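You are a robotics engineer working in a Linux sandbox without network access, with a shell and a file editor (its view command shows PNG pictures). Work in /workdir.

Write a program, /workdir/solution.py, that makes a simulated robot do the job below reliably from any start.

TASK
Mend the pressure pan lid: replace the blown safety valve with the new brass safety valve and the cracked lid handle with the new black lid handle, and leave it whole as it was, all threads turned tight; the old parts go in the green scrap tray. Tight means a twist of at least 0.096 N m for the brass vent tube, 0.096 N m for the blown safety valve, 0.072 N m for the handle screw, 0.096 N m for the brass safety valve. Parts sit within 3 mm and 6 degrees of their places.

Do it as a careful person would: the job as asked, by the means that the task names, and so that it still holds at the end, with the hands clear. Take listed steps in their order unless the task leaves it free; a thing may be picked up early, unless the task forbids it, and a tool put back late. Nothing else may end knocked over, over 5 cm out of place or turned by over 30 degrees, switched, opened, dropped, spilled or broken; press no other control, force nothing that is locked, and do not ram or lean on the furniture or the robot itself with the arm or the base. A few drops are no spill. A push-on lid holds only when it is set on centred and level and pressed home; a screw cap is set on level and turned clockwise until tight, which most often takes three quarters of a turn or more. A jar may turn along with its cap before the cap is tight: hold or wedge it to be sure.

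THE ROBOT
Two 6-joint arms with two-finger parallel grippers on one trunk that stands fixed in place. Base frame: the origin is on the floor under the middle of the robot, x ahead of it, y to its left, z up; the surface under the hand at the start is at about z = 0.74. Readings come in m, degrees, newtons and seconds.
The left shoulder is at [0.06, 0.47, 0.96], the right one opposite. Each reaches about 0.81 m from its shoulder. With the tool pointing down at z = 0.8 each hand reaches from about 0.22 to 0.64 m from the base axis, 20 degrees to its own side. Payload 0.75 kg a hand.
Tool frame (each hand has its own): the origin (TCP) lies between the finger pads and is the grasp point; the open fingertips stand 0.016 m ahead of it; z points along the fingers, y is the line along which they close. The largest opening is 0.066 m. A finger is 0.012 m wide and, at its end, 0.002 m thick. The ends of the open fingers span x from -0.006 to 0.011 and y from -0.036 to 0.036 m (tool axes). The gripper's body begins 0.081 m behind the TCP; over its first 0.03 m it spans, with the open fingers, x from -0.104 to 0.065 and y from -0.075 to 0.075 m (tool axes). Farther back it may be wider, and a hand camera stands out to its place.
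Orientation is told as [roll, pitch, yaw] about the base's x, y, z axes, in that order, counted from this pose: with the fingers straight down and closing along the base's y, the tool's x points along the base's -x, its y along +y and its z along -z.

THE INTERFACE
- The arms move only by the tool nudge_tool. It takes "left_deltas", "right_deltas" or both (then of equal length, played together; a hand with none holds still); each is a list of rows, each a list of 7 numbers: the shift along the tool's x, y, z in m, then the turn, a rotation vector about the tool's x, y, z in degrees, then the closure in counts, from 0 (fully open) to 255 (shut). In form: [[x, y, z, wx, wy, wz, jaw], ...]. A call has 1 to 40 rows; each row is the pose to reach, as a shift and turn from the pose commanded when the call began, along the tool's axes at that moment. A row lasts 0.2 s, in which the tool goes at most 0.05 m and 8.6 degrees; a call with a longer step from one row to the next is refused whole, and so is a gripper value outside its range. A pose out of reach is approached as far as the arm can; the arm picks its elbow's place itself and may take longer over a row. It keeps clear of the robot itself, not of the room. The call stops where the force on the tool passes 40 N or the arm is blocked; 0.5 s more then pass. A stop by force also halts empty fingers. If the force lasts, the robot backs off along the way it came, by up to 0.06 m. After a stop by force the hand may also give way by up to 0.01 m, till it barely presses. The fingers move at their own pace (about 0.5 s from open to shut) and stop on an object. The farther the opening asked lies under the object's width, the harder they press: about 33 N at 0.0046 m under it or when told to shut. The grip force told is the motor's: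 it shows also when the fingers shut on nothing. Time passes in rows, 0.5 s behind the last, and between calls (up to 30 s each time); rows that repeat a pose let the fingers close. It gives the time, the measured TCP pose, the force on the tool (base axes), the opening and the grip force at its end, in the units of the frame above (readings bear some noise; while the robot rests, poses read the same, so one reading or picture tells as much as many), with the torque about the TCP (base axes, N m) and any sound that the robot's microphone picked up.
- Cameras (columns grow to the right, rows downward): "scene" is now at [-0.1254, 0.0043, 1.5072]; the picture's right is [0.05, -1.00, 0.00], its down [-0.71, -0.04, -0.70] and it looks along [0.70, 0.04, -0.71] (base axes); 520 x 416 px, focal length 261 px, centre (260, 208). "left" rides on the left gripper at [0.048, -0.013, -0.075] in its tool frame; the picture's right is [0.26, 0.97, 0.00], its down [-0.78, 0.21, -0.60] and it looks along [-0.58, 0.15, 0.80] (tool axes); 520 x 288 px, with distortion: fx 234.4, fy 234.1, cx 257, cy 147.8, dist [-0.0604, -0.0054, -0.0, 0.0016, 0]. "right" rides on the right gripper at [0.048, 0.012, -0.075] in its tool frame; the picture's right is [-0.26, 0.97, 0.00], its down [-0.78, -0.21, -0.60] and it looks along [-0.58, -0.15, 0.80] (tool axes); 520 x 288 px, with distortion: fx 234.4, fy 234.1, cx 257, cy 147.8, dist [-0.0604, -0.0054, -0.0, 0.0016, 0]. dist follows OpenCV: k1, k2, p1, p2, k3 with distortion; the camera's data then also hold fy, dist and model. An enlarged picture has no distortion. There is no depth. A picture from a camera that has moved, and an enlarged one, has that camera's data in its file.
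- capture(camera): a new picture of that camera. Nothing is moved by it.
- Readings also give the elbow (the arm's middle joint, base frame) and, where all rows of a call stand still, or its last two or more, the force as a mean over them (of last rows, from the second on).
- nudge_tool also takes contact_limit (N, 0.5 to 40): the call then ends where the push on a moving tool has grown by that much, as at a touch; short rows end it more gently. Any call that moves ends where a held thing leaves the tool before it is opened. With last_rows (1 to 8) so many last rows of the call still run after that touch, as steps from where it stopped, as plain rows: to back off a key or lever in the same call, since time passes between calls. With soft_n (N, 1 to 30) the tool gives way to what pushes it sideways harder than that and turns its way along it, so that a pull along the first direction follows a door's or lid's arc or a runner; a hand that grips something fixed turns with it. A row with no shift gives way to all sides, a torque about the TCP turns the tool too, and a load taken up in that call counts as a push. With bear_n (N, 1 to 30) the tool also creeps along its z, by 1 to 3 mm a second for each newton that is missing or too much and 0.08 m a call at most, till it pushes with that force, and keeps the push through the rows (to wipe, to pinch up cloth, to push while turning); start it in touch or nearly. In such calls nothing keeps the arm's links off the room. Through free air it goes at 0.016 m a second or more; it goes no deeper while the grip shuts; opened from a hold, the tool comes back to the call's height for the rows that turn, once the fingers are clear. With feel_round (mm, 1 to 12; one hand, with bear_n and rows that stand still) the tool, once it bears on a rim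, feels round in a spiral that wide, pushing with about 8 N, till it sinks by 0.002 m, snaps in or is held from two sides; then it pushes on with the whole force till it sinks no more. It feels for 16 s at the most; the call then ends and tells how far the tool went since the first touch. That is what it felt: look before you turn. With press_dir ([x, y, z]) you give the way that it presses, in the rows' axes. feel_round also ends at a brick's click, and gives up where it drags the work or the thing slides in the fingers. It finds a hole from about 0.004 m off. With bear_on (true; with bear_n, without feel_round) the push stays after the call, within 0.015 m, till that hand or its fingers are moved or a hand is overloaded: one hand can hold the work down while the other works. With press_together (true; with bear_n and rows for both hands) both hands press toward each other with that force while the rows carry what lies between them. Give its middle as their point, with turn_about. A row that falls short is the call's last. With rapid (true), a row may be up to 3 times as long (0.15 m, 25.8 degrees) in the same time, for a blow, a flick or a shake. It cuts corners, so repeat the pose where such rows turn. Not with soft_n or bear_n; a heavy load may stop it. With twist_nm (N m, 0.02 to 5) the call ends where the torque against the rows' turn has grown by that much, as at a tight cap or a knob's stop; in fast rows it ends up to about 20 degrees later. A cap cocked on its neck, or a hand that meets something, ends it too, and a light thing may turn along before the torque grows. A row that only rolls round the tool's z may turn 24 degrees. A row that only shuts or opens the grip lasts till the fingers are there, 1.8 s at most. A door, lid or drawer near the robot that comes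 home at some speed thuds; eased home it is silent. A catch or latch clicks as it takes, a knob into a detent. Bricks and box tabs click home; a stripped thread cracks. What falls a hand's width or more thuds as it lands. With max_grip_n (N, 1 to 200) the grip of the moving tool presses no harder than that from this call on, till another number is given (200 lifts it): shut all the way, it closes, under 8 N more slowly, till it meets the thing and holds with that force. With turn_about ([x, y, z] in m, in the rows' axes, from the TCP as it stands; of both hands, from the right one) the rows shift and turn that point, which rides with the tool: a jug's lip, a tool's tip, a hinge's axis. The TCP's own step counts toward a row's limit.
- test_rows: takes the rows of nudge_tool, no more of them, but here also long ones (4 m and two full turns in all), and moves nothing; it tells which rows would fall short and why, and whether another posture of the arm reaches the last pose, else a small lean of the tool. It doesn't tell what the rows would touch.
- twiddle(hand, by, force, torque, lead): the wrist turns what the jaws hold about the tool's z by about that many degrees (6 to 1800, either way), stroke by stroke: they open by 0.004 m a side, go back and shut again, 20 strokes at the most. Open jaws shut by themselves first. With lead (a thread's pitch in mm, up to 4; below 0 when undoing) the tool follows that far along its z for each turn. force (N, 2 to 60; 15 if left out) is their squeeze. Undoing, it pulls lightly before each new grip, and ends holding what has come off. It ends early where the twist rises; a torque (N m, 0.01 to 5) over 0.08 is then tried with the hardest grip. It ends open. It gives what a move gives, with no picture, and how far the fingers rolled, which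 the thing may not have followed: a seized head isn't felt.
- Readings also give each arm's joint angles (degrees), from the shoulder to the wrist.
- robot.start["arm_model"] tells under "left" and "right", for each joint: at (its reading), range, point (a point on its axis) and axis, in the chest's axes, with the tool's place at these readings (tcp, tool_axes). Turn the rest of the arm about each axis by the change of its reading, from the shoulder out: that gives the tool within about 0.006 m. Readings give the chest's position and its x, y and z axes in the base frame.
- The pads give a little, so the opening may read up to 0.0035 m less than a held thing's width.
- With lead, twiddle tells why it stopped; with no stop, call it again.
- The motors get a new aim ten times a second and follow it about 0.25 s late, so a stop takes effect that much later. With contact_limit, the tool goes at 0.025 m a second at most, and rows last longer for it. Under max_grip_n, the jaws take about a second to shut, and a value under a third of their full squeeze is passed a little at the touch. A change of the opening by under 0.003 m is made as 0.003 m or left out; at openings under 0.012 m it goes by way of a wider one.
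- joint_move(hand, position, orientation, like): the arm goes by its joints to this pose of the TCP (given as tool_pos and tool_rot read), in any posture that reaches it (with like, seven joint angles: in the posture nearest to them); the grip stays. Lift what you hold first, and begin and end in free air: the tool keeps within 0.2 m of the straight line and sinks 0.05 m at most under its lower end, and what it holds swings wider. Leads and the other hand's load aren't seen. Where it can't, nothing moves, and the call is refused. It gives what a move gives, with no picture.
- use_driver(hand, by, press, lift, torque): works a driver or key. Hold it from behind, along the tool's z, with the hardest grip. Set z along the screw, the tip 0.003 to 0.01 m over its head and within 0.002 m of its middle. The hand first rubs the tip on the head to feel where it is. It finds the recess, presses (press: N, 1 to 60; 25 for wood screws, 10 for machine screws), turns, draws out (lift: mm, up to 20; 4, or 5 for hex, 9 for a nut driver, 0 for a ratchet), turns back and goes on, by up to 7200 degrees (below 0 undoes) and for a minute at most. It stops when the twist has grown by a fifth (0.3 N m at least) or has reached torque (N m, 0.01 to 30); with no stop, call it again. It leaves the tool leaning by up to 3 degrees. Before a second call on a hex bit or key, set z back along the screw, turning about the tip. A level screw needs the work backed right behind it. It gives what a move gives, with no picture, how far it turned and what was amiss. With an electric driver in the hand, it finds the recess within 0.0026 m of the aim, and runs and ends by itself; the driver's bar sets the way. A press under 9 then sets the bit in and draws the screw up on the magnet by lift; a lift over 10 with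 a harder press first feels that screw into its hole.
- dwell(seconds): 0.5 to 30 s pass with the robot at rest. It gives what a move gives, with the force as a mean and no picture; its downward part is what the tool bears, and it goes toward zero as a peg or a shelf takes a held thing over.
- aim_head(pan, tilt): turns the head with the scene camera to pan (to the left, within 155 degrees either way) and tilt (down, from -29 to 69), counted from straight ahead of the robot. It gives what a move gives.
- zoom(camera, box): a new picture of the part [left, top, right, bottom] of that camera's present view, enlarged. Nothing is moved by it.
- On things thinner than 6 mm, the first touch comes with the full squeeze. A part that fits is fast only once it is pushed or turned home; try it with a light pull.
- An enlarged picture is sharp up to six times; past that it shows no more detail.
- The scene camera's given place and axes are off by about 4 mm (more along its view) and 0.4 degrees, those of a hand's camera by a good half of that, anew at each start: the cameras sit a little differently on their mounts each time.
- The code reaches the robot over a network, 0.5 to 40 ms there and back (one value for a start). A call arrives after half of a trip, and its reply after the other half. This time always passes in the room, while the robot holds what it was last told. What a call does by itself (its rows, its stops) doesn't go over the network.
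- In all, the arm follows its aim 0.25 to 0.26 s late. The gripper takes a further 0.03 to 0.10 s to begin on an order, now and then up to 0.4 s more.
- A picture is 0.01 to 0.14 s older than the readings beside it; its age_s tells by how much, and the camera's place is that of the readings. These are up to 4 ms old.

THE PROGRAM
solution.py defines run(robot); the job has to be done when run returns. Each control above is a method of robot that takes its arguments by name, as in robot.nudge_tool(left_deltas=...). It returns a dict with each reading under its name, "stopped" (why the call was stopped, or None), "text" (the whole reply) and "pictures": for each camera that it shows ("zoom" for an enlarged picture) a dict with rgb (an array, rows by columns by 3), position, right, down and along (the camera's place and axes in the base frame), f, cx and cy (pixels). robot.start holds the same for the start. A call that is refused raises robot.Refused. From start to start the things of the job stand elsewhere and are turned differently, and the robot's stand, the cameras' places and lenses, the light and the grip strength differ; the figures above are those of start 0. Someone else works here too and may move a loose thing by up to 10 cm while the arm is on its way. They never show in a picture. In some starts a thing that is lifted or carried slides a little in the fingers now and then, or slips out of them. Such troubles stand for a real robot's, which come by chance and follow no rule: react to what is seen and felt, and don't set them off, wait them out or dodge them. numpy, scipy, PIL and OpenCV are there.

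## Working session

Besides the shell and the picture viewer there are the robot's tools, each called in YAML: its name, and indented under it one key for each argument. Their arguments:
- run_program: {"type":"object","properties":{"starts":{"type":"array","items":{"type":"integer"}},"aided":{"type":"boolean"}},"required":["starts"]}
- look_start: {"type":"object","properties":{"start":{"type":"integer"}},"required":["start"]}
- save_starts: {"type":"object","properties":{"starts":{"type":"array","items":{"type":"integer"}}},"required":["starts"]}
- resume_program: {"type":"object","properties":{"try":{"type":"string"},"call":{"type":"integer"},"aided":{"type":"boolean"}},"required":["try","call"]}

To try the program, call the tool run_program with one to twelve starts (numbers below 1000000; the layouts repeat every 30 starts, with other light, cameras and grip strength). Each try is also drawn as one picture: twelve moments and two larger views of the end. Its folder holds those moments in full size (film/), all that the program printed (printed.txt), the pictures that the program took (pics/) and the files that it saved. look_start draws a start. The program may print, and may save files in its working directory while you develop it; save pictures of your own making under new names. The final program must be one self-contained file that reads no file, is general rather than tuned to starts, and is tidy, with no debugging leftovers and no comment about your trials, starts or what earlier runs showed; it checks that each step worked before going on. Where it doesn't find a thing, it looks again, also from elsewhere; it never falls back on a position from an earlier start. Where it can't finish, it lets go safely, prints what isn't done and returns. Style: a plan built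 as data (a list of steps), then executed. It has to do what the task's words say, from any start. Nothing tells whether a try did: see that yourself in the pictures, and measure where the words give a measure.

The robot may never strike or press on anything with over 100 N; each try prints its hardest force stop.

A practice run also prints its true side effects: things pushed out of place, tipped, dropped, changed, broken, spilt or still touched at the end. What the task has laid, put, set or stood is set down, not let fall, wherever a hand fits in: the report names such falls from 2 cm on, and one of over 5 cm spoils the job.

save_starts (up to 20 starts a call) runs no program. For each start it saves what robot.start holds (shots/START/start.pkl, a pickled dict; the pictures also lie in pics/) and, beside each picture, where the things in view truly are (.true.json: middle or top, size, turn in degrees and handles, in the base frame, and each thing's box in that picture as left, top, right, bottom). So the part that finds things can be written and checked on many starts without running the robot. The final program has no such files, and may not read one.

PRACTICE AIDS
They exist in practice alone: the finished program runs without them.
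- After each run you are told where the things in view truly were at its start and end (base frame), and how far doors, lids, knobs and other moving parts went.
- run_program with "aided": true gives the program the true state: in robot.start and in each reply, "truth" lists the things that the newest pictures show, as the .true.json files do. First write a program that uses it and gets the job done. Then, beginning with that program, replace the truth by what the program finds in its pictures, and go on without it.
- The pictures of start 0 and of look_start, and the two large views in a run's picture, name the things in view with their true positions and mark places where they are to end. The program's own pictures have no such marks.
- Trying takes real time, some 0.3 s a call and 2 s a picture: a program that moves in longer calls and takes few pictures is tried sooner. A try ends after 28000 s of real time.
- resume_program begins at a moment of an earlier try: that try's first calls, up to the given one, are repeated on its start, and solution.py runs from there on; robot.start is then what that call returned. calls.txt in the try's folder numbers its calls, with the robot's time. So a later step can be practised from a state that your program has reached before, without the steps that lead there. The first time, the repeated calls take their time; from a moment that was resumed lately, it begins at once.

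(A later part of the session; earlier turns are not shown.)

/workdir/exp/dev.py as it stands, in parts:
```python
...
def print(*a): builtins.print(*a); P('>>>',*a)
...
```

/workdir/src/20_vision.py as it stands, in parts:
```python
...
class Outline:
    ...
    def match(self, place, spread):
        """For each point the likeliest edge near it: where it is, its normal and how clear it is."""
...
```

```bash
cd /workdir; cat src/70_handling.py
```

```text
# ---------------------------------------------------------------- picking up and putting down

Choice = namedtuple("Choice", "cost grip opening seat")
Leg = namedtuple("Leg", "cost arm spot choice")
NO_WAY, HOPELESS, REGRIP = Choice(np.inf, None, None, None), 30.0, 6.0
SPIRAL = [(0, 0, 0)] * 4 + [(0.8 * MM * np.cos(a), 0.8 * MM * np.sin(a), 0) for a in np.arange(5) * 4 * np.pi / 5]


def leaning(up):
    """What it costs to lean the hand so far that the base's z lies along `up` in the tool's axes."""
    lean, sideways = np.degrees(np.arccos(np.clip(-up[..., 2], -1, 1))), np.degrees(np.arcsin(np.clip(up[..., 1], -1, 1)))
    return np.where(lean < 56, (lean / 22) ** 2 + (sideways / 9) ** 2, np.inf)


def crowding(arm, tool, width, solids, own):
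    """What it costs to come down there, close or open the fingers on a thing and go up, and the opening to use."""
    best, shut = (np.inf, None), carry(tool, hand_points(width + 2.5 * MM))

    def room(points):
        if clearance(solids + own, points, MM, SWAY) < 0.2 * MM:
            return 0.0
        return min(clearance(solids, points + height * MM * UP, 6 * MM, SWAY) for height in (4, 11, 20, 35))

    least = room(shut)
    strain = np.inf if least < MM else max(arm.strain(tool), arm.strain(shift(0, 0, 0.05) @ tool) - 3)
    for side, extra in ((7 * MM, 0.0), (3 * MM, 1.0)):
        opening = max(width + 2 * side, 0.014)
        if strain + extra < best[0]:
            spare = min(room(carry(tool, hand_points(opening))), least)
            if spare > MM:
                best = min(best, (strain + extra + ((6 * MM - spare) / (2.5 * MM)) ** 2, opening), key=lambda b: b[0])
    return best


class Fitting:
    """A held thing on the way to its seat, from which heights are counted. `error` is how far the camera
    misjudges the thing's place in the fingers."""

    def __init__(self, arm, thing, spot, seat):
        self.arm, self.thing, self.spot, self.seat = arm, thing, spot, seat
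        self.error = np.zeros(3)

    @property
    def foot(self):
        return carry(self.thing.seat, self.thing.kind.foot) - self.error

    @property
    def height(self):
        return self.arm.height(self.foot) - self.point(0.0)[2]

    def point(self, height):
        return carry(self.spot.place(self.seat), self.thing.kind.foot) + height * UP

    def tool(self, height):
        return shift(0, 0, height) @ self.spot.place(self.seat) @ inv(self.thing.seat) @ pose(self.error)

    def holes(self):
        """How far aside the hole of each plate lies."""
        offs = [carry(plate.place, self.seat[:3, 3]) - self.spot.place(self.seat)[:3, 3] for plate in self.spot.plates]
        return np.array(offs or [np.zeros(3)]) * (1, 1, 0)

    def aim(self, height, aside=(0, 0, 0), within=0.35 * MM):
        self.arm.line_up(pose(aside) @ self.tool(height), self.foot, sinking=True, within=within)

    def sink(self, height, spare=0.0):
        return self.arm.sink(self.point(height)[2], self.foot, spare)

    def plumb(self, height):
        self.arm.plumb(self.point(height)[2], self.foot)

    def lift(self, height):
        for _ in range(3):
            if self.height < height - MM:
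                self.plumb(height)

    def learn(self):
        """The thing stands on the hole's rim: what it seems higher or lower is an error along the line of sight."""
        ray, off = unit(self.foot - self.arm.mount[:3, 3]), self.height - self.spot.depth
        if (-1.0 if self.spot.plates else -2.5) * MM < off < 2.5 * MM:
            self.error = self.error + 0.5 * off * ray / (self.arm.place[2, :3] @ ray)


class Hands(Finder):
    """Takes things from wherever they lie to wherever they are to go."""

    def choose(self, arm, thing, place, spot, memo=None):
        """The grip that suits best both to take a thing at a place and to put it at a spot."""
        memo, grips = {} if memo is None else memo, thing.kind.grips
        if "solids" not in memo:
            memo["solids"] = self.solids(thing), [part for part in self.whole(thing)[1] if part.blocks]
        solids, model = memo["solids"]

        def crowded(where, grip):
            key = arm, ((where @ grip.tool).round(4) + 0.0).tobytes(), grip.width
            if key not in memo:
                memo[key] = crowding(arm, where @ grip.tool, grip.width, solids, moved(model, where))
            return memo[key]

        places = np.array([place] + [spot.place(seat) for seat in spot.seats])
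        leans = leaning(places[:, 2, :3] @ np.array([grip.tool[:3, :3] for grip in grips]))
        costs = np.array([[grip.cost] for grip in grips]) + leans[:, :1] + spot.fuss * leans[:, 1:]
        best = Choice(HOPELESS, None, None, None)
        for index, k in zip(*np.unravel_index(np.argsort(costs, axis=None), costs.shape)):
            if costs[index, k] > best.cost - 0.3:
                break
            cost, opening = crowded(place, grips[index])
            if costs[index, k] + cost < best.cost - 0.3:
                cost += costs[index, k] + crowded(places[k + 1], grips[index])[0]
                best = min(best, Choice(cost, grips[index], opening, spot.seats[k]), key=cost_of)
        return best if best.grip else NO_WAY

    def choose_seat(self, arm, thing, spot):
        """The seat of a spot that suits best for a thing as it is held."""
        solids, options = self.solids(), []
        for seat in spot.seats:
            tool = spot.place(seat) @ inv(thing.seat)
            if leaning(tool[2, :3]) < HOPELESS:
                cost, opening = crowding(arm, shift(0, 0, 1.5 * MM + spot.depth / 4) @ tool, arm.opening + 1.5 * MM, solids, [])
                options.append(Choice(cost + spot.fuss * leaning(tool[2, :3]) + gap(arm.place, tool)[1] / 180, None, opening, seat))
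        return min((choice for choice in options if choice.cost < HOPELESS), key=cost_of, default=NO_WAY)

    def approach(self, arm, thing, tool, opening, slacks=AT_REST):
        """Bring the open fingers round a thing, looking on the way. `tool` gives their newest goal."""
        top = carry(thing.place, thing.kind.points)
        top = top[np.linalg.norm((top - carry(tool(), TIP))[:, :2], axis=1) < 0.03, 2].max()
        over = top - carry(tool(), TIP)[2] + 6 * MM
        self.travel(arm, shift(0, 0, over + 0.025) @ tool(), opening)
        self.examine(arm, thing, slacks=slacks)
        arm.move(shift(0, 0, over + 2 * MM) @ tool(), pace=0.008)
        for _ in range(3):
            arm.settle(shift(0, 0, over) @ tool())
            self.examine(arm, thing, slacks=slacks)
            if np.linalg.norm(arm.miss(tool(), TIP)[:2]) < 2.5 * MM:
                break
        self.descend(arm, tool())

    def descend(self, arm, goal):
        level = carry(goal, TIP)[2]
        if arm.height() > level + 3 * MM:
            arm.line_up(goal, within=0.7 * MM)
            arm.plumb(level + 2 * MM)
        arm.line_up(goal, sinking=True)
        arm.sink(level)

    def seize(self, arm, thing, choice):
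        self.approach(arm, thing, lambda: thing.place @ choice.grip.tool, choice.opening)
        if not -6 * MM < arm.grip(0.0) - choice.grip.width < 3 * MM or arm.opening < 0.5 * MM:
            thing.misses.append(carry(thing.place, thing.kind.middle))
            self.withdraw(arm, choice.opening)
            raise Lost(thing)

    def withdraw(self, arm, opening):
        arm.grip(opening)
        arm.plumb(arm.height() + 0.018)

    def grasp(self, arm, thing, choice):
        """Close the fingers on a part, which they draw to their middle."""
        self.seize(arm, thing, choice)
        line, thing.hints = arm.place[:3, 1], [(thing.holder, thing.seat)]
        off = carry(arm.place, (0, 0, 0.01)) - carry(thing.place @ choice.grip.tool, (0, 0, 0.01))
        thing.put(arm, pose(line * (line @ off)) @ thing.place)

    def take(self, arm, thing, choice):
        holder = thing.holder
        self.grasp(arm, thing, choice)
        start = arm.place
        if holder is self.lid and thing.post:
            arm.plumb(arm.height() + 9 * MM)
            if self.lid_follows(arm, start):
                arm.plumb(carry(start, TIP)[2] + MM)
                arm.bear()
                thing.holder, thing.seat = thing.hints[0]
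                thing.wound, holder.stray = max(thing.wound, 0.0) + 200, UNSURE
                self.withdraw(arm, choice.opening)
                raise Trouble(f"the {thing.name} is not free yet")
        thing.wound = 0.0
        if holder:
            holder.stray = NUDGED
        arm.plumb(carry(start, TIP)[2] + 0.024)
        self.check_hold(arm, thing)

    def lid_follows(self, arm, start):
        """Whether the lid has come up with a part that was gripped at `start`, and hangs from it."""
        lid, point = self.lid, carry(start, TIP)
        views, (riders, model) = arm.views(point, 0.10), self.whole(lid)
        others, about = self.hiders(arm, point, lid, *riders), carry(inv(lid.place), point)
        rise = carry(arm.place, TIP) - point
        tipped = lid.place @ twist(np.r_[0, 0, 0, 0, -np.degrees(rise[2] / (about[0] + 0.098)), 0], about)
        still, lifted = (find(views, model, place, doubts(1.2 * MM, 1.0), about, others) for place in (lid.place, pose(rise) @ tipped))
        return lifted.score > max(still.score + 0.05, FAIR) and (carry(lifted.place, about) - point)[2] > 0.6 * rise[2]

    def check_hold(self, arm, thing, views=None):
        """See how a thing sits in the fingers."""
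        if arm.opening < 0.5 * MM:
            raise Trouble(f"the {thing.name} has slipped out of the fingers")
        slacks = BY_ITS_HEAD if thing.kind is SCREWS else IN_HAND
        if not self.refit(arm, views or arm.views(thing.focus, thing.kind.spans[-1]), thing, slacks):
            raise Trouble(f"the {thing.name} has shifted in the fingers")

    def lookout(self, arm, thing, above, target):
        """A pose near `above` from which a held thing hides little of its target."""
        marks = target + MM * np.array([(x, y, 0.5) for x in range(-16, 17, 8) for y in range(-16, 17, 8)])
        points, solids, options = self.outline(arm), self.solids(), []
        ahead, aside = np.cross(above[:3, 1], -UP), above[:3, 1] * (1, 1, 0)
        for x, y in product((0, -0.022), (0, -0.035, 0.035)):
            tool = pose(x * ahead + y * aside) @ above
            arm.lens.camera = tool @ arm.mount
            shown = arm.lens.inside(arm.lens.project(marks), 12) & ~hidden(
                arm.lens.eye, marks, [(hand(arm.opening), tool), (thing.kind.model, tool @ thing.seat)], MM)
            if clearance(solids, carry(tool, points), 0.01) > 8 * MM:
                options.append((shown.mean() - np.hypot(x, y) * 4 - 0.05 * arm.strain(tool), tool))
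        return max(options, key=lambda option: option[0], default=(0, above))[1]

    def compare(self, arm, thing, base, target):
        """See a held thing and the place where it is to go in the same pictures."""
        views = arm.views(carry(thing.place, thing.kind.foot), *thing.kind.spans)
        self.sight(arm, views, base, target)
        self.check_hold(arm, thing, views[::-1])

    def put(self, arm, thing, spot, choice):
        """Set a held thing down, or into its hole, and let go."""
        way, base, depth = Fitting(arm, thing, spot, choice.seat), spot.holder, spot.depth
        thing.hints = [(base, choice.seat)] + thing.hints[-1:]
        self.travel(arm, self.lookout(arm, thing, way.tool(depth + 0.035), way.point(depth)))
        if base and not self.sight(arm, arm.views(way.point(depth), 0.16, 0.06), base, way.point(depth)):
            raise Lost(base)
        self.check_hold(arm, thing)
        self.travel(arm, way.tool(depth + 0.022))
        arm.move(way.tool(depth + 7 * MM), pace=0.006)
        if depth:
            self.plug(way)
        else:
            self.hover(way, looks=3 * (base is self.lid))
            way.aim(0.0, within=MM)
            way.sink(-0.7 * MM)
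            if base is self.lid:
                self.trim(arm, thing)
        off = way.point(0.0) - carry(thing.place, thing.kind.foot)
        self.release(arm, thing, base, off if depth else off * UP, choice.opening)

    def hover(self, way, looks=3):
        """Bring a held thing close over its place."""
        arm, height = way.arm, way.spot.depth + 3.5 * MM
        arm.settle(way.tool(height), way.foot)
        for _ in range(looks):
            self.compare(arm, way.thing, way.spot.holder, way.point(way.spot.depth))
            if np.abs(arm.miss(way.tool(height), way.foot) / ([2 * MM] * 3 + [2.5] * 3)).max() < 1:
                return
            arm.settle(way.tool(height), way.foot)

    def plug(self, way):
        """Peck at a hole till a held thing is in it. Give up where something else is in the way or shifts."""
        depth, start = way.spot.depth, way.point(0.0)
        for nudge in SPIRAL:
            self.hover(way)
            holes = way.holes()
            if np.linalg.norm(holes[0] - holes[-1]) > 2.2 * MM or np.linalg.norm(way.point(0.0) - start) > 0.014:
                break
            way.aim(depth, holes.mean(0) + nudge)
            if way.sink(depth - 3.2 * MM) < 1.6 * MM:
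                if depth > 5.2 * MM:
                    way.plumb(MM)
                if way.sink(0.0, spare=MM) < max(2 * MM, depth / 3):
                    return self.find_stud(way)
            else:
                self.compare(way.arm, way.thing, way.spot.holder, way.point(depth))
                way.learn()
            if way.height > depth + 3.5 * MM:
                break
            way.lift(depth + 4 * MM)
        raise Trouble(f"the {way.thing.name} does not go into its place")

    def find_stud(self, way):
        """Under the plates, peck on till a screw's tip has dropped into its stud."""
        for nudge in SPIRAL[2:7] if way.spot.plates else []:
            if way.height < 1.2 * MM:
                return
            way.lift(STUD_THREAD + 2.5 * MM)
            way.aim(STUD_THREAD, nudge)
            way.sink(-0.5 * MM)

    def release(self, arm, thing, base, off, opening):
        """Let go of a thing, which then lies `off` from where it was held, and see that it does."""
        arm.bear(2)
        thing.put(base, pose(off) @ thing.place)
        self.withdraw(arm, opening)
        if base:
            base.stray = NUDGED
        self.examine(arm, thing)

    def trim(self, arm, thing):
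        """Slide a held part that rests on the lid till it is seen to be in its place."""
        for _ in range(4):
            arm.bear()
            self.compare(arm, thing, self.lid, carry(self.lid.place, thing.kind.foot))
            goal, foot = self.lid.place @ inv(thing.seat), carry(thing.seat, thing.kind.foot)
            if np.abs(arm.miss(goal, foot)[[0, 1, 5]] / (0.6 * MM, 0.6 * MM, 1.2)).max() < 1:
                return
            arm.line_up(goal, foot)

    def straighten(self, arm, thing):
        """Push a part that lies askew on the lid into its place."""
        choice = self.choose(arm, thing, thing.place, Spot(self.lid, [np.eye(4)]))
        if choice is NO_WAY:
            raise Trouble(f"the fingers have no room at the {thing.name}")
        self.grasp(arm, thing, choice)
        self.trim(arm, thing)
        self.release(arm, thing, self.lid, np.zeros(3), choice.opening)

    def set_down(self, arm, thing):
        """Free a hand: where the thing lies best, or else on the table just as it is held."""
        arm.bear()
        with suppress(Trouble):
            arm.plumb(arm.height() + 0.012)
            self.check_hold(arm, thing)
            stops = self.stopovers(thing, [arm], Spot(self.lid, [np.eye(4)]))
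            legs = [Leg(choice.cost + REGRIP * (not stop.depth), arm, stop, choice)
                    for stop in stops for choice in [self.choose_seat(arm, thing, stop)] if choice is not NO_WAY]
            for leg in sorted(legs, key=cost_of)[:2]:
                with suppress(Trouble):
                    if thing.holder is arm:
                        self.put(arm, thing, leg.spot, leg.choice)
        if thing.holder is arm and arm.grip(0.0) > 0.5 * MM:
            with suppress(Trouble):
                way = carry(self.free_seats(thing, None, thing.kind.rests[0], [arm], [0], 0.07)[0] - thing.place, thing.kind.middle)
                self.travel(arm, shift(*way[:2], TABLE + 0.025 - carry(arm.place, self.outline(arm))[:, 2].min()) @ arm.place)
            for level in np.arange(arm.height(), TABLE + 2 * MM, -4 * MM):
                if arm.sink(level) > 3.5 * MM:
                    break
            arm.bear()
            arm.grip(arm.opening + 0.012)
        if thing.holder is arm:
            thing.put(None, thing.place)
            thing.lost = True

    def stopovers(self, thing, arms, spot):
        """Spots to take a new grip at, first those where a thing lies most nearly as it has to end."""
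        wanted, kind = spot.place(spot.seats[0])[2, :3], thing.kind
        stops = [self.rack(thing)] if kind.thread and spot.holder is self.lid else []
        for rest in sorted(kind.rests + kind.slants, key=lambda rest: angle_between(rest[2, :3], wanted)):
            headings = (0, 30) if kind.thread and abs(rest[2, 2]) > 0.99 else range(0, 360, 45)
            seats = self.free_seats(thing, None, rest, arms, headings, 0.07, 3 if kind.thread else 6)
            stops += [Spot(None, [seat @ spin(angle) for angle in kind.spins]) for seat in seats]
        return stops

    def rack(self, thing):
        """The first hole of the rack that is free and takes a screw or valve."""
        holes = RACK_HOLES[2:] if thing.kind is VALVES else RACK_HOLES[1::-1]
        others = [other.focus for other in self.known(thing)
                  if other.kind.thread and other.holder not in self.arms]
        x = max((x * MM for x, _ in holes),
                key=lambda x: min([0.012] + [np.linalg.norm(carry(self.tray.place, (x, 0, 0.02)) - p) for p in others]))
        depth = min(-thing.kind.foot[2], (RACK_TOP - 4) * MM)
        height = RACK_TOP * MM - depth - thing.kind.foot[2]
        return Spot(self.tray, [flat(x, 0, height, heading) for heading in range(0, 360, 30)], depth)

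    def next_leg(self, thing, arm, spot):
        """Which hand takes a thing where next, on the easiest way to a spot that `arm` is to put it at."""
        memo = {}

        def first_leg(stop, onward):
            if thing.holder in self.arms:
                choices = {thing.holder: self.choose_seat(thing.holder, thing, stop)}
            else:
                choices = {one: self.choose(one, thing, thing.place, stop, memo) for one in self.arms if one.distance(thing.focus) < 0.72}
            return min([Leg(choice.cost + onward, one, stop, choice) for one, choice in choices.items() if one is arm or stop is not spot],
                       key=cost_of, default=Leg(np.inf, arm, stop, NO_WAY))

        best, goals = first_leg(spot, 0.0), {spot: 0.0}
        stops = self.stopovers(thing, {arm, self.nearest_arm(thing.focus)}, spot) if best.cost > 1.5 * REGRIP else []
        for legs in (1, 2, 3):
            reached = {}
            for stop in stops:
                if best.cost < (2 * legs - 0.5) * REGRIP:
                    return best
                onward = REGRIP + min([self.choose(arm, thing, stop.place(stop.seats[0]), goal, memo).cost + rest
                                       for goal, rest in goals.items()], default=np.inf)
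                if onward < best.cost:
                    best = min(best, first_leg(stop, onward), key=cost_of)
                    reached[stop] = onward
            goals = dict(sorted(reached.items(), key=lambda item: item[1])[:8])
            stops = [stop for stop in stops if stop not in reached]
        if best.cost == np.inf and thing.holder in self.arms:
            best = min((first_leg(stop, 0.0) for stop in self.stopovers(thing, [thing.holder], spot)), key=cost_of)
        if best.cost == np.inf:
            raise Trouble(f"no hand finds a way to take the {thing.name} there")
        return best

    def bring(self, thing, arm, spot):
        """Take a thing to a spot, with stops to turn it or to change hands where that is needed."""
        for _ in range(5):
            leg = None
            if thing.holder not in self.arms:
                viewer = self.nearest_arm(thing.focus, arm)
                if gap(viewer.place, pose(thing.focus))[0] > 0.06 or thing.viewer is not viewer:
                    self.visit(viewer, thing)
                leg = self.next_leg(thing, arm, spot)
                if leg.arm is not viewer:
                    self.visit(leg.arm, thing)
                self.take(leg.arm, thing, leg.choice)
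                leg = leg._replace(choice=self.choose_seat(leg.arm, thing, leg.spot))
            if not leg or leg.choice is NO_WAY:
                leg = self.next_leg(thing, arm, spot)
            self.put(leg.arm, thing, leg.spot, leg.choice)
            if leg.spot is spot:
                return
        raise Trouble(f"the {thing.name} could not be turned the right way up")

    def drag_lid(self, goal):
        """Slide the lid along the table."""
        arm, lid = self.left, self.lid
        choice = self.choose(arm, lid, lid.place, Spot(None, [goal]))
        if choice is NO_WAY:
            raise Trouble("the lid is out of reach")
        self.seize(arm, lid, choice)
        hold = inv(arm.place) @ lid.place
        try:
            arm.move(shift(0, 0, MM) @ goal @ inv(hold), pace=0.006, turn_pace=1.5)
            arm.bear()
        finally:
            there = arm.place @ hold
            lid.seat = pose(carry(there, lid.kind.focus) * (1, 1, 0) + TABLE * UP) @ spin(yaw_of(there)) @ pose(
                -lid.kind.focus * (1, 1, 0))
            lid.stray = (3 * MM, 3.0)
            self.withdraw(arm, choice.opening)
        self.examine(arm, lid)

    def can_slide(self, goal):
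        """Whether the lid has room to slide to a place."""
        shadow = np.vstack([samples(LID[:1], 0.02), samples(HANDLE[4:5], 0.02)]) * (1, 1, 0) + 9 * MM * UP
        grip, solids, rooms = samples(HANDLE[2:4], 0.02) * (1, 1, 0) + 0.03 * UP, self.solids(self.lid), []
        for share in np.linspace(0, 1, 5):
            low, high = (carry(between(self.lid.place, goal, share), points) for points in (shadow, grip))
            rooms.append(min(self.room(low, solids).min(), self.room(high, solids).min(), self.brink(low).min()))
        return min(rooms) > min(0.018, rooms[0] - 2 * MM)
```

```bash
cd /workdir; cat src/60_bench.py; cat /tmp/w/r1.py
```

```text
# ---------------------------------------------------------------- the bench: seeing it and moving over it

STILL, NUDGED, UNSURE, WAY_OFF = (0.7 * MM, 0.4), (2 * MM, 2.0), (9 * MM, 4.0), (22 * MM, 6.0)
IN_HAND = [((1.2 * MM, 0.3 * MM, 1.2 * MM), (1.5, 3, 2)), ((4 * MM, 0.5 * MM, 4 * MM), (4, 14, 8)),
           ((9 * MM, 1 * MM, 9 * MM), (6, 32, 10))]
BY_ITS_HEAD = [((2 * MM, 0.5 * MM, 2 * MM), (8, 8, 1)), IN_HAND[-1]]
PLAY = {HANDLES: ((0.4 * MM, 0.4 * MM, 0.03 * MM), (0.03, 0.03, 1.5)), GUARDS: ((MM, MM, 0.03 * MM), (0.03, 0.03, 3.0))}
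LYING_FLAT = [((1.2 * MM, 1.2 * MM, 0.03 * MM), (0.03, 0.03, 2.5))]
AT_REST = [((1.5 * MM, 1.5 * MM, 0.6 * MM), (2, 2, 3)), ((8 * MM, 8 * MM, 1.5 * MM), (5, 5, 14))]


class Bench:
    """The two arms and what they know of the things on the table."""

    def __init__(self, robot):
        self.link = Link(robot)
        self.left, self.right = self.arms = Arm(self.link, "left"), Arm(self.link, "right")
        self.lid, self.tray, self.scrap = self.bases = (
            Thing("lid", LIDS), Thing("repair tray", TRAYS), Thing("scrap tray", SCRAPS))
        things = [*self.bases,
                  Thing("cracked handle", HANDLES, FADED, self.lid, np.eye(4)),
                  Thing("guard", GUARDS, STEEL, self.lid, np.eye(4)),
                  Thing("inner screw", SCREWS, STEEL, self.lid, INNER.seat, INNER),
                  Thing("outer screw", SCREWS, STEEL, self.lid, OUTER.seat, OUTER),
                  Thing("blown valve", VALVES, SOOTY, self.lid, VENT.seat, VENT, seen=False),
                  Thing("new handle", HANDLES, BLACK, self.tray, shift(-144.4 * MM, 65.9 * MM, 4 * MM)),
                  Thing("screwdriver", DRIVERS, BRASS, self.tray, shift(0, -62.5 * MM, 4 * MM), seen=False),
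                  Thing("new valve", VALVES, BRASS, post=VENT)]
        self.things = {thing.name: thing for thing in things}
        self.edges = None

    def other(self, arm):
        return self.right if arm is self.left else self.left

    def nearest_arm(self, point, rather=None):
        return min(self.arms, key=lambda arm: arm.distance(point) - 0.12 * (arm is (rather or self.left)))

    def known(self, *without):
        """The things whose place is known, but for the given ones and what rides on those."""
        def sure(thing):
            return not isinstance(thing, Thing) or (
                thing.seat is not None and not thing.lost and thing not in without and sure(thing.holder))
        return [thing for thing in self.things.values() if sure(thing)]

    def held(self, arm):
        return next((thing for thing in self.known() if thing.holder is arm), None)

    def solids(self, *without):
        return [part.moved(thing.place) for thing in self.known(*without) if thing.holder not in self.arms
                for part in thing.kind.model if part.blocks]

    def hiders(self, arm, point, *without):
        """What may stand between an arm's camera and a point."""
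        return [arm.in_view()] + [(thing.kind.model, thing.place, (0.7 if thing.seen else 2) * MM) for thing in self.known()
                                  if thing not in without and np.linalg.norm(thing.focus - point) < 0.1 + thing.kind.size]

    def whole(self, base, without=None):
        """The parts that have been seen to ride on a tray or the lid, and the model of it with them."""
        riders = [thing for thing in self.things.values()
                  if thing.holder is base and thing.seen and not thing.lost and thing is not without]
        return riders, base.kind.model + [part for thing in riders for part in moved(thing.kind.model, thing.seat)]

    # ------------------------------------------------------------ the hand cameras

    def sight(self, arm, views, base, point, without=None):
        """Correct the place of a tray or the lid, and the arm's joint offsets. Tells whether it was there."""
        things = self.whole(base, without)[0]
        loose = [thing for thing in things if base is self.lid and not thing.post]
        model = base.kind.model + [part for thing in things if thing not in loose for part in moved(thing.kind.model, thing.seat)]
        riders = [Rider(thing.kind.model, thing.seat, np.eye(4) if self.misfit(thing) < 3.5 * MM else thing.seat,
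                        doubts(*PLAY[thing.kind]), thing.kind.foot) for thing in loose]
        strays = [base.stray, UNSURE] if base.viewer is arm else [UNSURE, WAY_OFF]
        seen = arm.sight(views, model, base.place, carry(inv(base.place), point), strays,
                         self.hiders(arm, point, base, *things), riders)
        if seen.score >= FAIR:
            base.seat, base.viewer, base.stray = seen.place, arm, STILL
            for thing, seat in zip(loose, seen.seats):
                thing.seat = seat
        return seen.score >= FAIR or seen.count < 30

    def misfit(self, part, seat=np.eye(4)):
        """How far the screw holes of the handle or the guard lie from where they are at a seat on the lid."""
        holes = [INNER.seat[:3, 3], OUTER.seat[:3, 3]]
        off = carry(part.seat, holes) - carry(seat, holes)
        return np.linalg.norm(off[:, :2], axis=1).max() if part.holder is self.lid and off[:, 2].max() < 2.6 * MM else np.inf

    def refit(self, arm, views, thing, slacks):
        """Correct the place of a part. `slacks` say how far it may have shifted and turned: along the tool's
        axes if it is held, else along the table's. Tells whether it was there."""
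        axes = thing.place[:3, :3].T @ (arm.place[:3, :3] if thing.holder is arm else np.eye(3))
        seen, _ = find_any(views, thing.kind.model, thing.place, [doubts(*slack, axes) for slack in slacks],
                           thing.kind.focus, self.hiders(arm, thing.focus, thing))
        if seen.score >= FAIR:
            thing.put(thing.holder, seen.place)
            thing.seen, thing.viewer = True, arm
            self.ground(arm, thing)
        return seen.score >= FAIR

    def ground(self, arm, thing):
        """A part on the bare table that seems to float or to be sunk in tells how far the arm's shoulder sags."""
        hold, sag = inv(arm.place) @ thing.place, TABLE - carry(thing.place, thing.kind.points)[:, 2].min()
        if thing.holder is None and abs(sag) < 9 * MM:
            arm.offsets[1] += sag / arm.slopes(carry(hold, thing.kind.middle))[2, 1]
            thing.put(None, arm.place @ hold)

    def examine(self, arm, thing, point=None, slacks=AT_REST):
        """Look at a thing from where the hand is, and at what it lies on."""
        point = thing.focus if point is None else point
        views = arm.views(point, *thing.kind.spans)
        base = thing if thing in self.bases else thing.holder
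        if base in self.bases and not self.sight(arm, views, base, point, None if base is thing else thing):
            raise Lost(base)
        if base is None and thing.viewer is not arm:
            slacks = slacks[1:]
        if base is not thing and not self.refit(arm, views[::-1] if base and thing.seen else views, thing, slacks):
            raise Lost(thing)
        return views

    def vantage(self, arm, point, height, side=0.0):
        """A pose from which the hand's camera has a clear view of a point."""
        way = point - arm.chain.points[0]
        facing = pose(point, turn((0, 0, np.degrees(np.arctan2(way[1], way[0])))))
        poses = [facing @ pose(rot=turn((0, -lean, 0))) @ spin(side) @ pose(rot=DOWNWARD) @ shift(0, 0, -height - TIP[2])
                 for lean in (0, 12, 24, 36)]
        strains = [arm.strain(tool) + 0.5 * k for k, tool in enumerate(poses)]
        return poses[int(np.argmin(strains))]

    def visit(self, arm, thing):
        if thing.holder is None and thing not in self.bases and arm.learnt_at is None:
            self.visit(arm, min(self.bases, key=lambda base: arm.distance(base.focus)))
        self.travel(arm, self.vantage(arm, thing.focus, 0.06 if arm.learnt_at is not None else 0.09), 0.06)
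        return self.examine(arm, thing)

    # ------------------------------------------------------------ moving

    def outline(self, arm, opening=None):
        """Points of the hand and of what it holds, in the tool's frame."""
        thing = self.held(arm)
        if thing:
            return np.vstack([hand_points(arm.opening), carry(thing.seat, thing.kind.points)])
        return np.vstack([hand_points(arm.opening), hand_points(opening or arm.opening)])

    def travel(self, arm, goal, opening=None):
        """Go up, across and down again, no higher than it takes to clear everything."""
        if self.other(arm).distance(self.other(arm).place[:3, 3]) > 0.3 and not self.parking:
            self.park(self.other(arm))
        end = arm.posture(goal)
        if end is None:
            raise Trouble(f"a place is out of the {arm.side} arm's reach")
        start, points, solids = arm.place, self.outline(arm, opening), self.solids()
        shares = np.linspace(0, 1, 2 + int(max(gap(start, goal)[0] / 0.02, np.abs(end - arm.joints).max() / 6)))
        path = [arm.chain.forward(arm.joints + arm.offsets + share * (end - arm.joints)) for share in shares]
        margin, level = (14 if self.held(arm) else 22) * MM, min(start[2, 3], goal[2, 3])
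        for share, tool in zip(shares, path):
            tool[2, 3] = max(level, start[2, 3] + share * (goal[2, 3] - start[2, 3]))
            while clearance(solids, carry(tool, points), margin) < margin:
                level = tool[2, 3] = tool[2, 3] + 4 * MM
        for tool in path:
            tool[2, 3] = max(tool[2, 3], level)
        if level > start[2, 3] + 3 * MM:
            arm.move(path[0], pace=0.012)
        arm.move(*path[1:], opening=opening)
        if level > goal[2, 3] + 3 * MM:
            arm.move(goal, pace=0.012)

    parking = False

    def park(self, arm):
        """Take an arm out of the way and out of the head camera's view."""
        goal = pose(arm.chain.points[0] * (1, 1.17, 0) + (0.22, 0, 1.08), DOWNWARD)
        if gap(arm.place, goal)[0] > 0.04:
            self.parking = True
            try:
                if arm.height() < TABLE + 0.12:
                    arm.move(shift(0, 0, 0.05) @ arm.place, pace=0.012)
                self.travel(arm, goal)
            finally:
                self.parking = False

    # ------------------------------------------------------------ finding room

    def room(self, points, solids):
        """How far points lie, seen from above, from what stands higher than they do."""
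        out = np.ones(len(points))
        for solid in solids:
            if solid.points[:, 2].max() > points[0, 2]:
                hull = ConvexHull(solid.points[:, :2]).equations
                out = np.minimum(out, (points[:, :2] @ hull[:, :2].T + hull[:, 2]).max(1))
        return out

    def brink(self, points):
        """How far points lie from the table's edge."""
        return -(points[:, :2] @ self.edges[:, :2].T + self.edges[:, 2]).max(1)

    def free_seats(self, thing, holder, rest, arms, headings=range(0, 360, 45), margin=0.04, places=1):
        """For each heading the best free seats on a tray's floor or the table, the best first."""
        if holder:
            half, frame = holder.kind.model[0].points.max(0) - 0.025, holder.place @ shift(0, 0, 4 * MM)
        else:
            half, frame = (0.175, 0.6), shift(0.47, 0.15, TABLE)
        grid = np.array([(x, y, 0) for x in np.arange(-half[0], half[0], 0.015) for y in np.arange(-half[1], half[1], 0.015)])
        middles, solids = carry(frame, grid), self.solids(thing)
        effort = np.linalg.norm(middles - thing.focus, axis=1) / 0.3
        for arm in arms:
            effort += (np.maximum(np.abs(arm.distance(middles) - 0.4) - 0.09, 0) / 0.05) ** 2
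        options = []
        for heading in headings:
            shadow = carry(spin(heading) @ rest, thing.kind.points) * (1, 1, 0)
            shadow = shadow[np.unique((shadow / 0.018).round(), axis=0, return_index=True)[1]] + 5 * MM * UP
            points = carry(frame, (grid[:, None] + shadow).reshape(-1, 3))
            room = self.room(points, solids).reshape(len(grid), -1).min(1)
            brink = self.brink(points).reshape(len(grid), -1).min(1) if holder is None else 1.0
            cost = effort + 20 * np.maximum(1 - room / margin, 0) ** 2 + 100 * (room < 0.004) + (np.maximum(0.045 - brink, 0) / 0.005) ** 2
            for _ in range(places):
                seat = frame @ flat(*grid[cost.argmin()], heading) @ rest
                options.append((cost.min(), inv(holder.place) @ seat if holder else seat))
                cost[np.linalg.norm(grid - grid[cost.argmin()], axis=1) < 0.4 / places] = np.inf
        options.sort(key=lambda option: option[0])
        return [seat for cost, seat in options if cost < options[0][0] + (2 if holder else 16)]
import re,glob,sys,numpy as np
for b in sys.argv[1:]:
  for f in sorted(glob.glob(f'/workdir/runs/{b}_*/log.txt')):
    step=None; D={}
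    for l in open(f):
        m=re.match(r'#\d+ STEP (\d+)',l)
        if m: step=int(m[1])
        m=re.search(r'engage \d+ rise (\S+) wound (\S+)',l)
        if m: D.setdefault(step,[]).append((float(m[1]),int(m[2])))
    out=f.split('/')[-2]
    for s in (2,3):
        if s in D:
            a=np.array(D[s]); out+='  S%d seat %5.1f loose %4.1f'%(s,np.mean(a[:2,0]),np.mean(a[a[:,1]<=max(0,a[:,1].min()),0]))
    for s in (17,18):
        if s in D: out+='  S%d first %4.1f n%2d'%(s,D[s][0][0],len(D[s]))
    for s in (19,20):
        if s in D: out+='  S%d end %4.1f n%2d'%(s,np.mean(np.array(D[s])[-3:,0]),len(D[s]))
    print(out)
```

```bash
cd /workdir; python3 /tmp/w/r1.py 030 035; cat > /tmp/w/st.py <<'E'
import re,glob,sys
for b in sys.argv[1:]:
  for f in sorted(glob.glob(f'/workdir/runs/{b}_*/log.txt')):
    S=[]
    last=0
    for l in open(f):
        m=re.match(r'#(\d+) STEP (\d+) .* t (\S+) real (\d+)',l)
        if m: S.append((int(m[2]),int(m[1]),float(m[3]),int(m[4])))
        m=re.match(r'#(\d+) ',l)
        if m: last=int(m[1])
    D={}
    for a,b2 in zip(S,S[1:]):
        d=D.setdefault(a[0],[0,0,0]); d[0]+=b2[1]-a[1]; d[1]+=b2[2]-a[2]; d[2]+=b2[3]-a[3]
    print(f.split('/')[-2][4:],' '.join('%d:%d/%d'%(k,v[0],v[2]) for k,v in D.items()),'last',last)
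E
python3 /tmp/w/st.py 035
```

```text
030_start16  S2 seat   0.5 loose  5.5  S3 seat   0.4 loose  5.8
030_start30  S2 seat   0.8 loose  5.7  S3 seat   0.6 loose  5.3
030_start31  S2 seat   0.8 loose  5.5  S3 seat   0.4 loose  5.6
030_start32  S2 seat   0.3 loose  5.3  S3 seat   0.3 loose  5.1  S17 first  5.8 n 7  S18 first  5.8 n 6  S19 end  0.9 n10  S20 end  0.5 n 9
030_start33  S2 seat   0.8 loose  5.3  S3 seat   0.5 loose  5.4  S17 first  6.5 n 1
030_start34  S2 seat   0.6 loose  5.3  S3 seat   0.3 loose  5.1
030_start37  S2 seat   0.3 loose  5.3  S3 seat   0.2 loose  5.0  S17 first  5.6 n 7  S18 first  5.5 n 6  S19 end  0.5 n10  S20 end  0.1 n23
030_start41  S2 seat   0.6 loose  5.8  S3 seat   0.6 loose  5.4
030_start42  S2 seat   0.5 loose  5.4  S3 seat   0.5 loose  5.5
030_start47  S2 seat   0.6 loose  5.5  S3 seat   0.3 loose  5.3
030_start48  S2 seat   0.5 loose  5.4  S3 seat   0.4 loose  5.2
030_start8  S2 seat   0.5 loose  5.7  S3 seat   0.4 loose  5.3  S17 first  5.8 n 6  S18 first  6.1 n 6  S19 end  1.3 n 7  S20 end  0.9 n18
035_start35  S2 seat   0.2 loose  5.1  S3 seat  -0.6 loose  4.2  S17 first  5.5 n 6  S18 first  4.5 n 6  S19 end  0.0 n14  S20 end  0.3 n16
035_start36  S2 seat  -0.2 loose  4.8  S3 seat  -0.7 loose  4.5  S17 first  4.9 n 6  S18 first  4.0 n 6  S19 end -0.5 n12  S20 end -0.1 n17
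035_start38  S2 seat  -0.1 loose  4.9  S3 seat  -0.6 loose  3.8
035_start39  S2 seat   0.2 loose  5.3  S3 seat  -1.0 loose  3.5
035_start40  S2 seat   0.1 loose  5.1  S3 seat  -0.8 loose  4.0
035_start43  S2 seat  -0.2 loose  5.0  S3 seat  -0.5 loose  4.7  S17 first  4.8 n 6  S18 first  4.5 n 6  S19 end -0.2 n12  S20 end  0.1 n17
035_start44  S2 seat  -0.2 loose  4.7  S3 seat  -0.7 loose  4.0
035_start45  S2 seat   0.2 loose  5.0  S3 seat  -0.6 loose  4.4  S17 first  4.7 n 6  S18 first  4.6 n 6  S19 end -0.1 n12  S20 end  0.1 n19
035_start46  S2 seat  -0.2 loose  4.9  S3 seat  -0.8 loose  4.4  S17 first  4.8 n 6  S18 first  4.3 n 6  S19 end -0.4 n13  S20 end -0.0 n21
035_start49  S2 seat  -0.1 loose  5.0  S3 seat  -0.6 loose  4.1
035_start63  S2 seat   0.1 loose  5.2  S3 seat  -0.8 loose  3.8
035_start77  S2 seat   0.1 loose  5.0  S3 seat  -0.8 loose  4.0  S17 first  4.7 n 6  S18 first  4.4 n 6  S19 end -0.6 n12  S20 end  0.2 n17
start35 0:46/135 1:4/15 2:181/904 3:296/1607 4:53/102 5:50/96 6:43/66 7:55/100 8:48/152 9:116/165 10:46/73 11:36/106 12:35/67 13:81/141 14:43/75 15:75/194 16:106/201 17:85/540 18:117/470 19:257/765 last 2078
start36 0:49/135 1:29/100 2:143/696 3:126/700 4:46/90 5:50/100 6:43/72 7:46/87 8:66/188 9:50/132 10:46/68 11:49/124 12:31/61 13:48/97 14:69/102 15:69/148 16:592/1489 17:103/505 18:116/545 19:228/685 last 2376
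start38 0:46/263 1:3/7 2:268/1097 3:640/3039 last 1036
start39 0:45/130 1:32/126 2:159/816 3:701/3586 last 1036
start40 0:45/159 1:35/78 2:166/673 3:531/2840 last 919
start43 0:46/165 1:36/81 2:164/796 3:156/867 4:49/95 5:53/107 6:42/76 7:46/83 8:61/163 9:51/113 10:44/63 11:46/114 12:41/64 13:55/83 14:66/91 15:423/1033 16:65/112 17:136/518 18:81/666 19:292/807 last 2313
start44 0:46/164 1:5/13 2:185/832 3:478/2493 last 839
start45 0:44/161 1:4/9 2:150/697 3:225/1096 4:55/98 5:51/108 6:40/69 7:45/77 8:55/158 9:87/152 10:39/57 11:47/118 12:31/50 13:49/73 14:64/90 15:252/679 16:72/184 17:98/563 18:114/464 19:281/755 last 2147
start46 0:48/150 1:28/91 2:113/632 3:173/762 4:48/92 5:52/97 6:40/69 7:46/78 8:50/165 9:99/170 10:40/54 11:46/121 12:31/58 13:50/87 14:70/106 15:195/362 16:312/892 17:63/403 18:70/395 19:216/677 last 2203
start49 0:44/168 1:25/76 2:171/627 3:507/2486 last 825
start63 0:44/162 1:22/79 2:281/1210 3:569/3047 last 1020
start77 0:45/158 1:29/61 2:163/722 3:416/1938 4:54/97 5:56/106 6:50/83 7:45/77 8:49/156 9:45/113 10:167/147 11:40/107 12:31/63 13:51/86 14:61/86 15:53/109 16:53/87 17:73/526 18:84/431 19:218/639 last 2186
```

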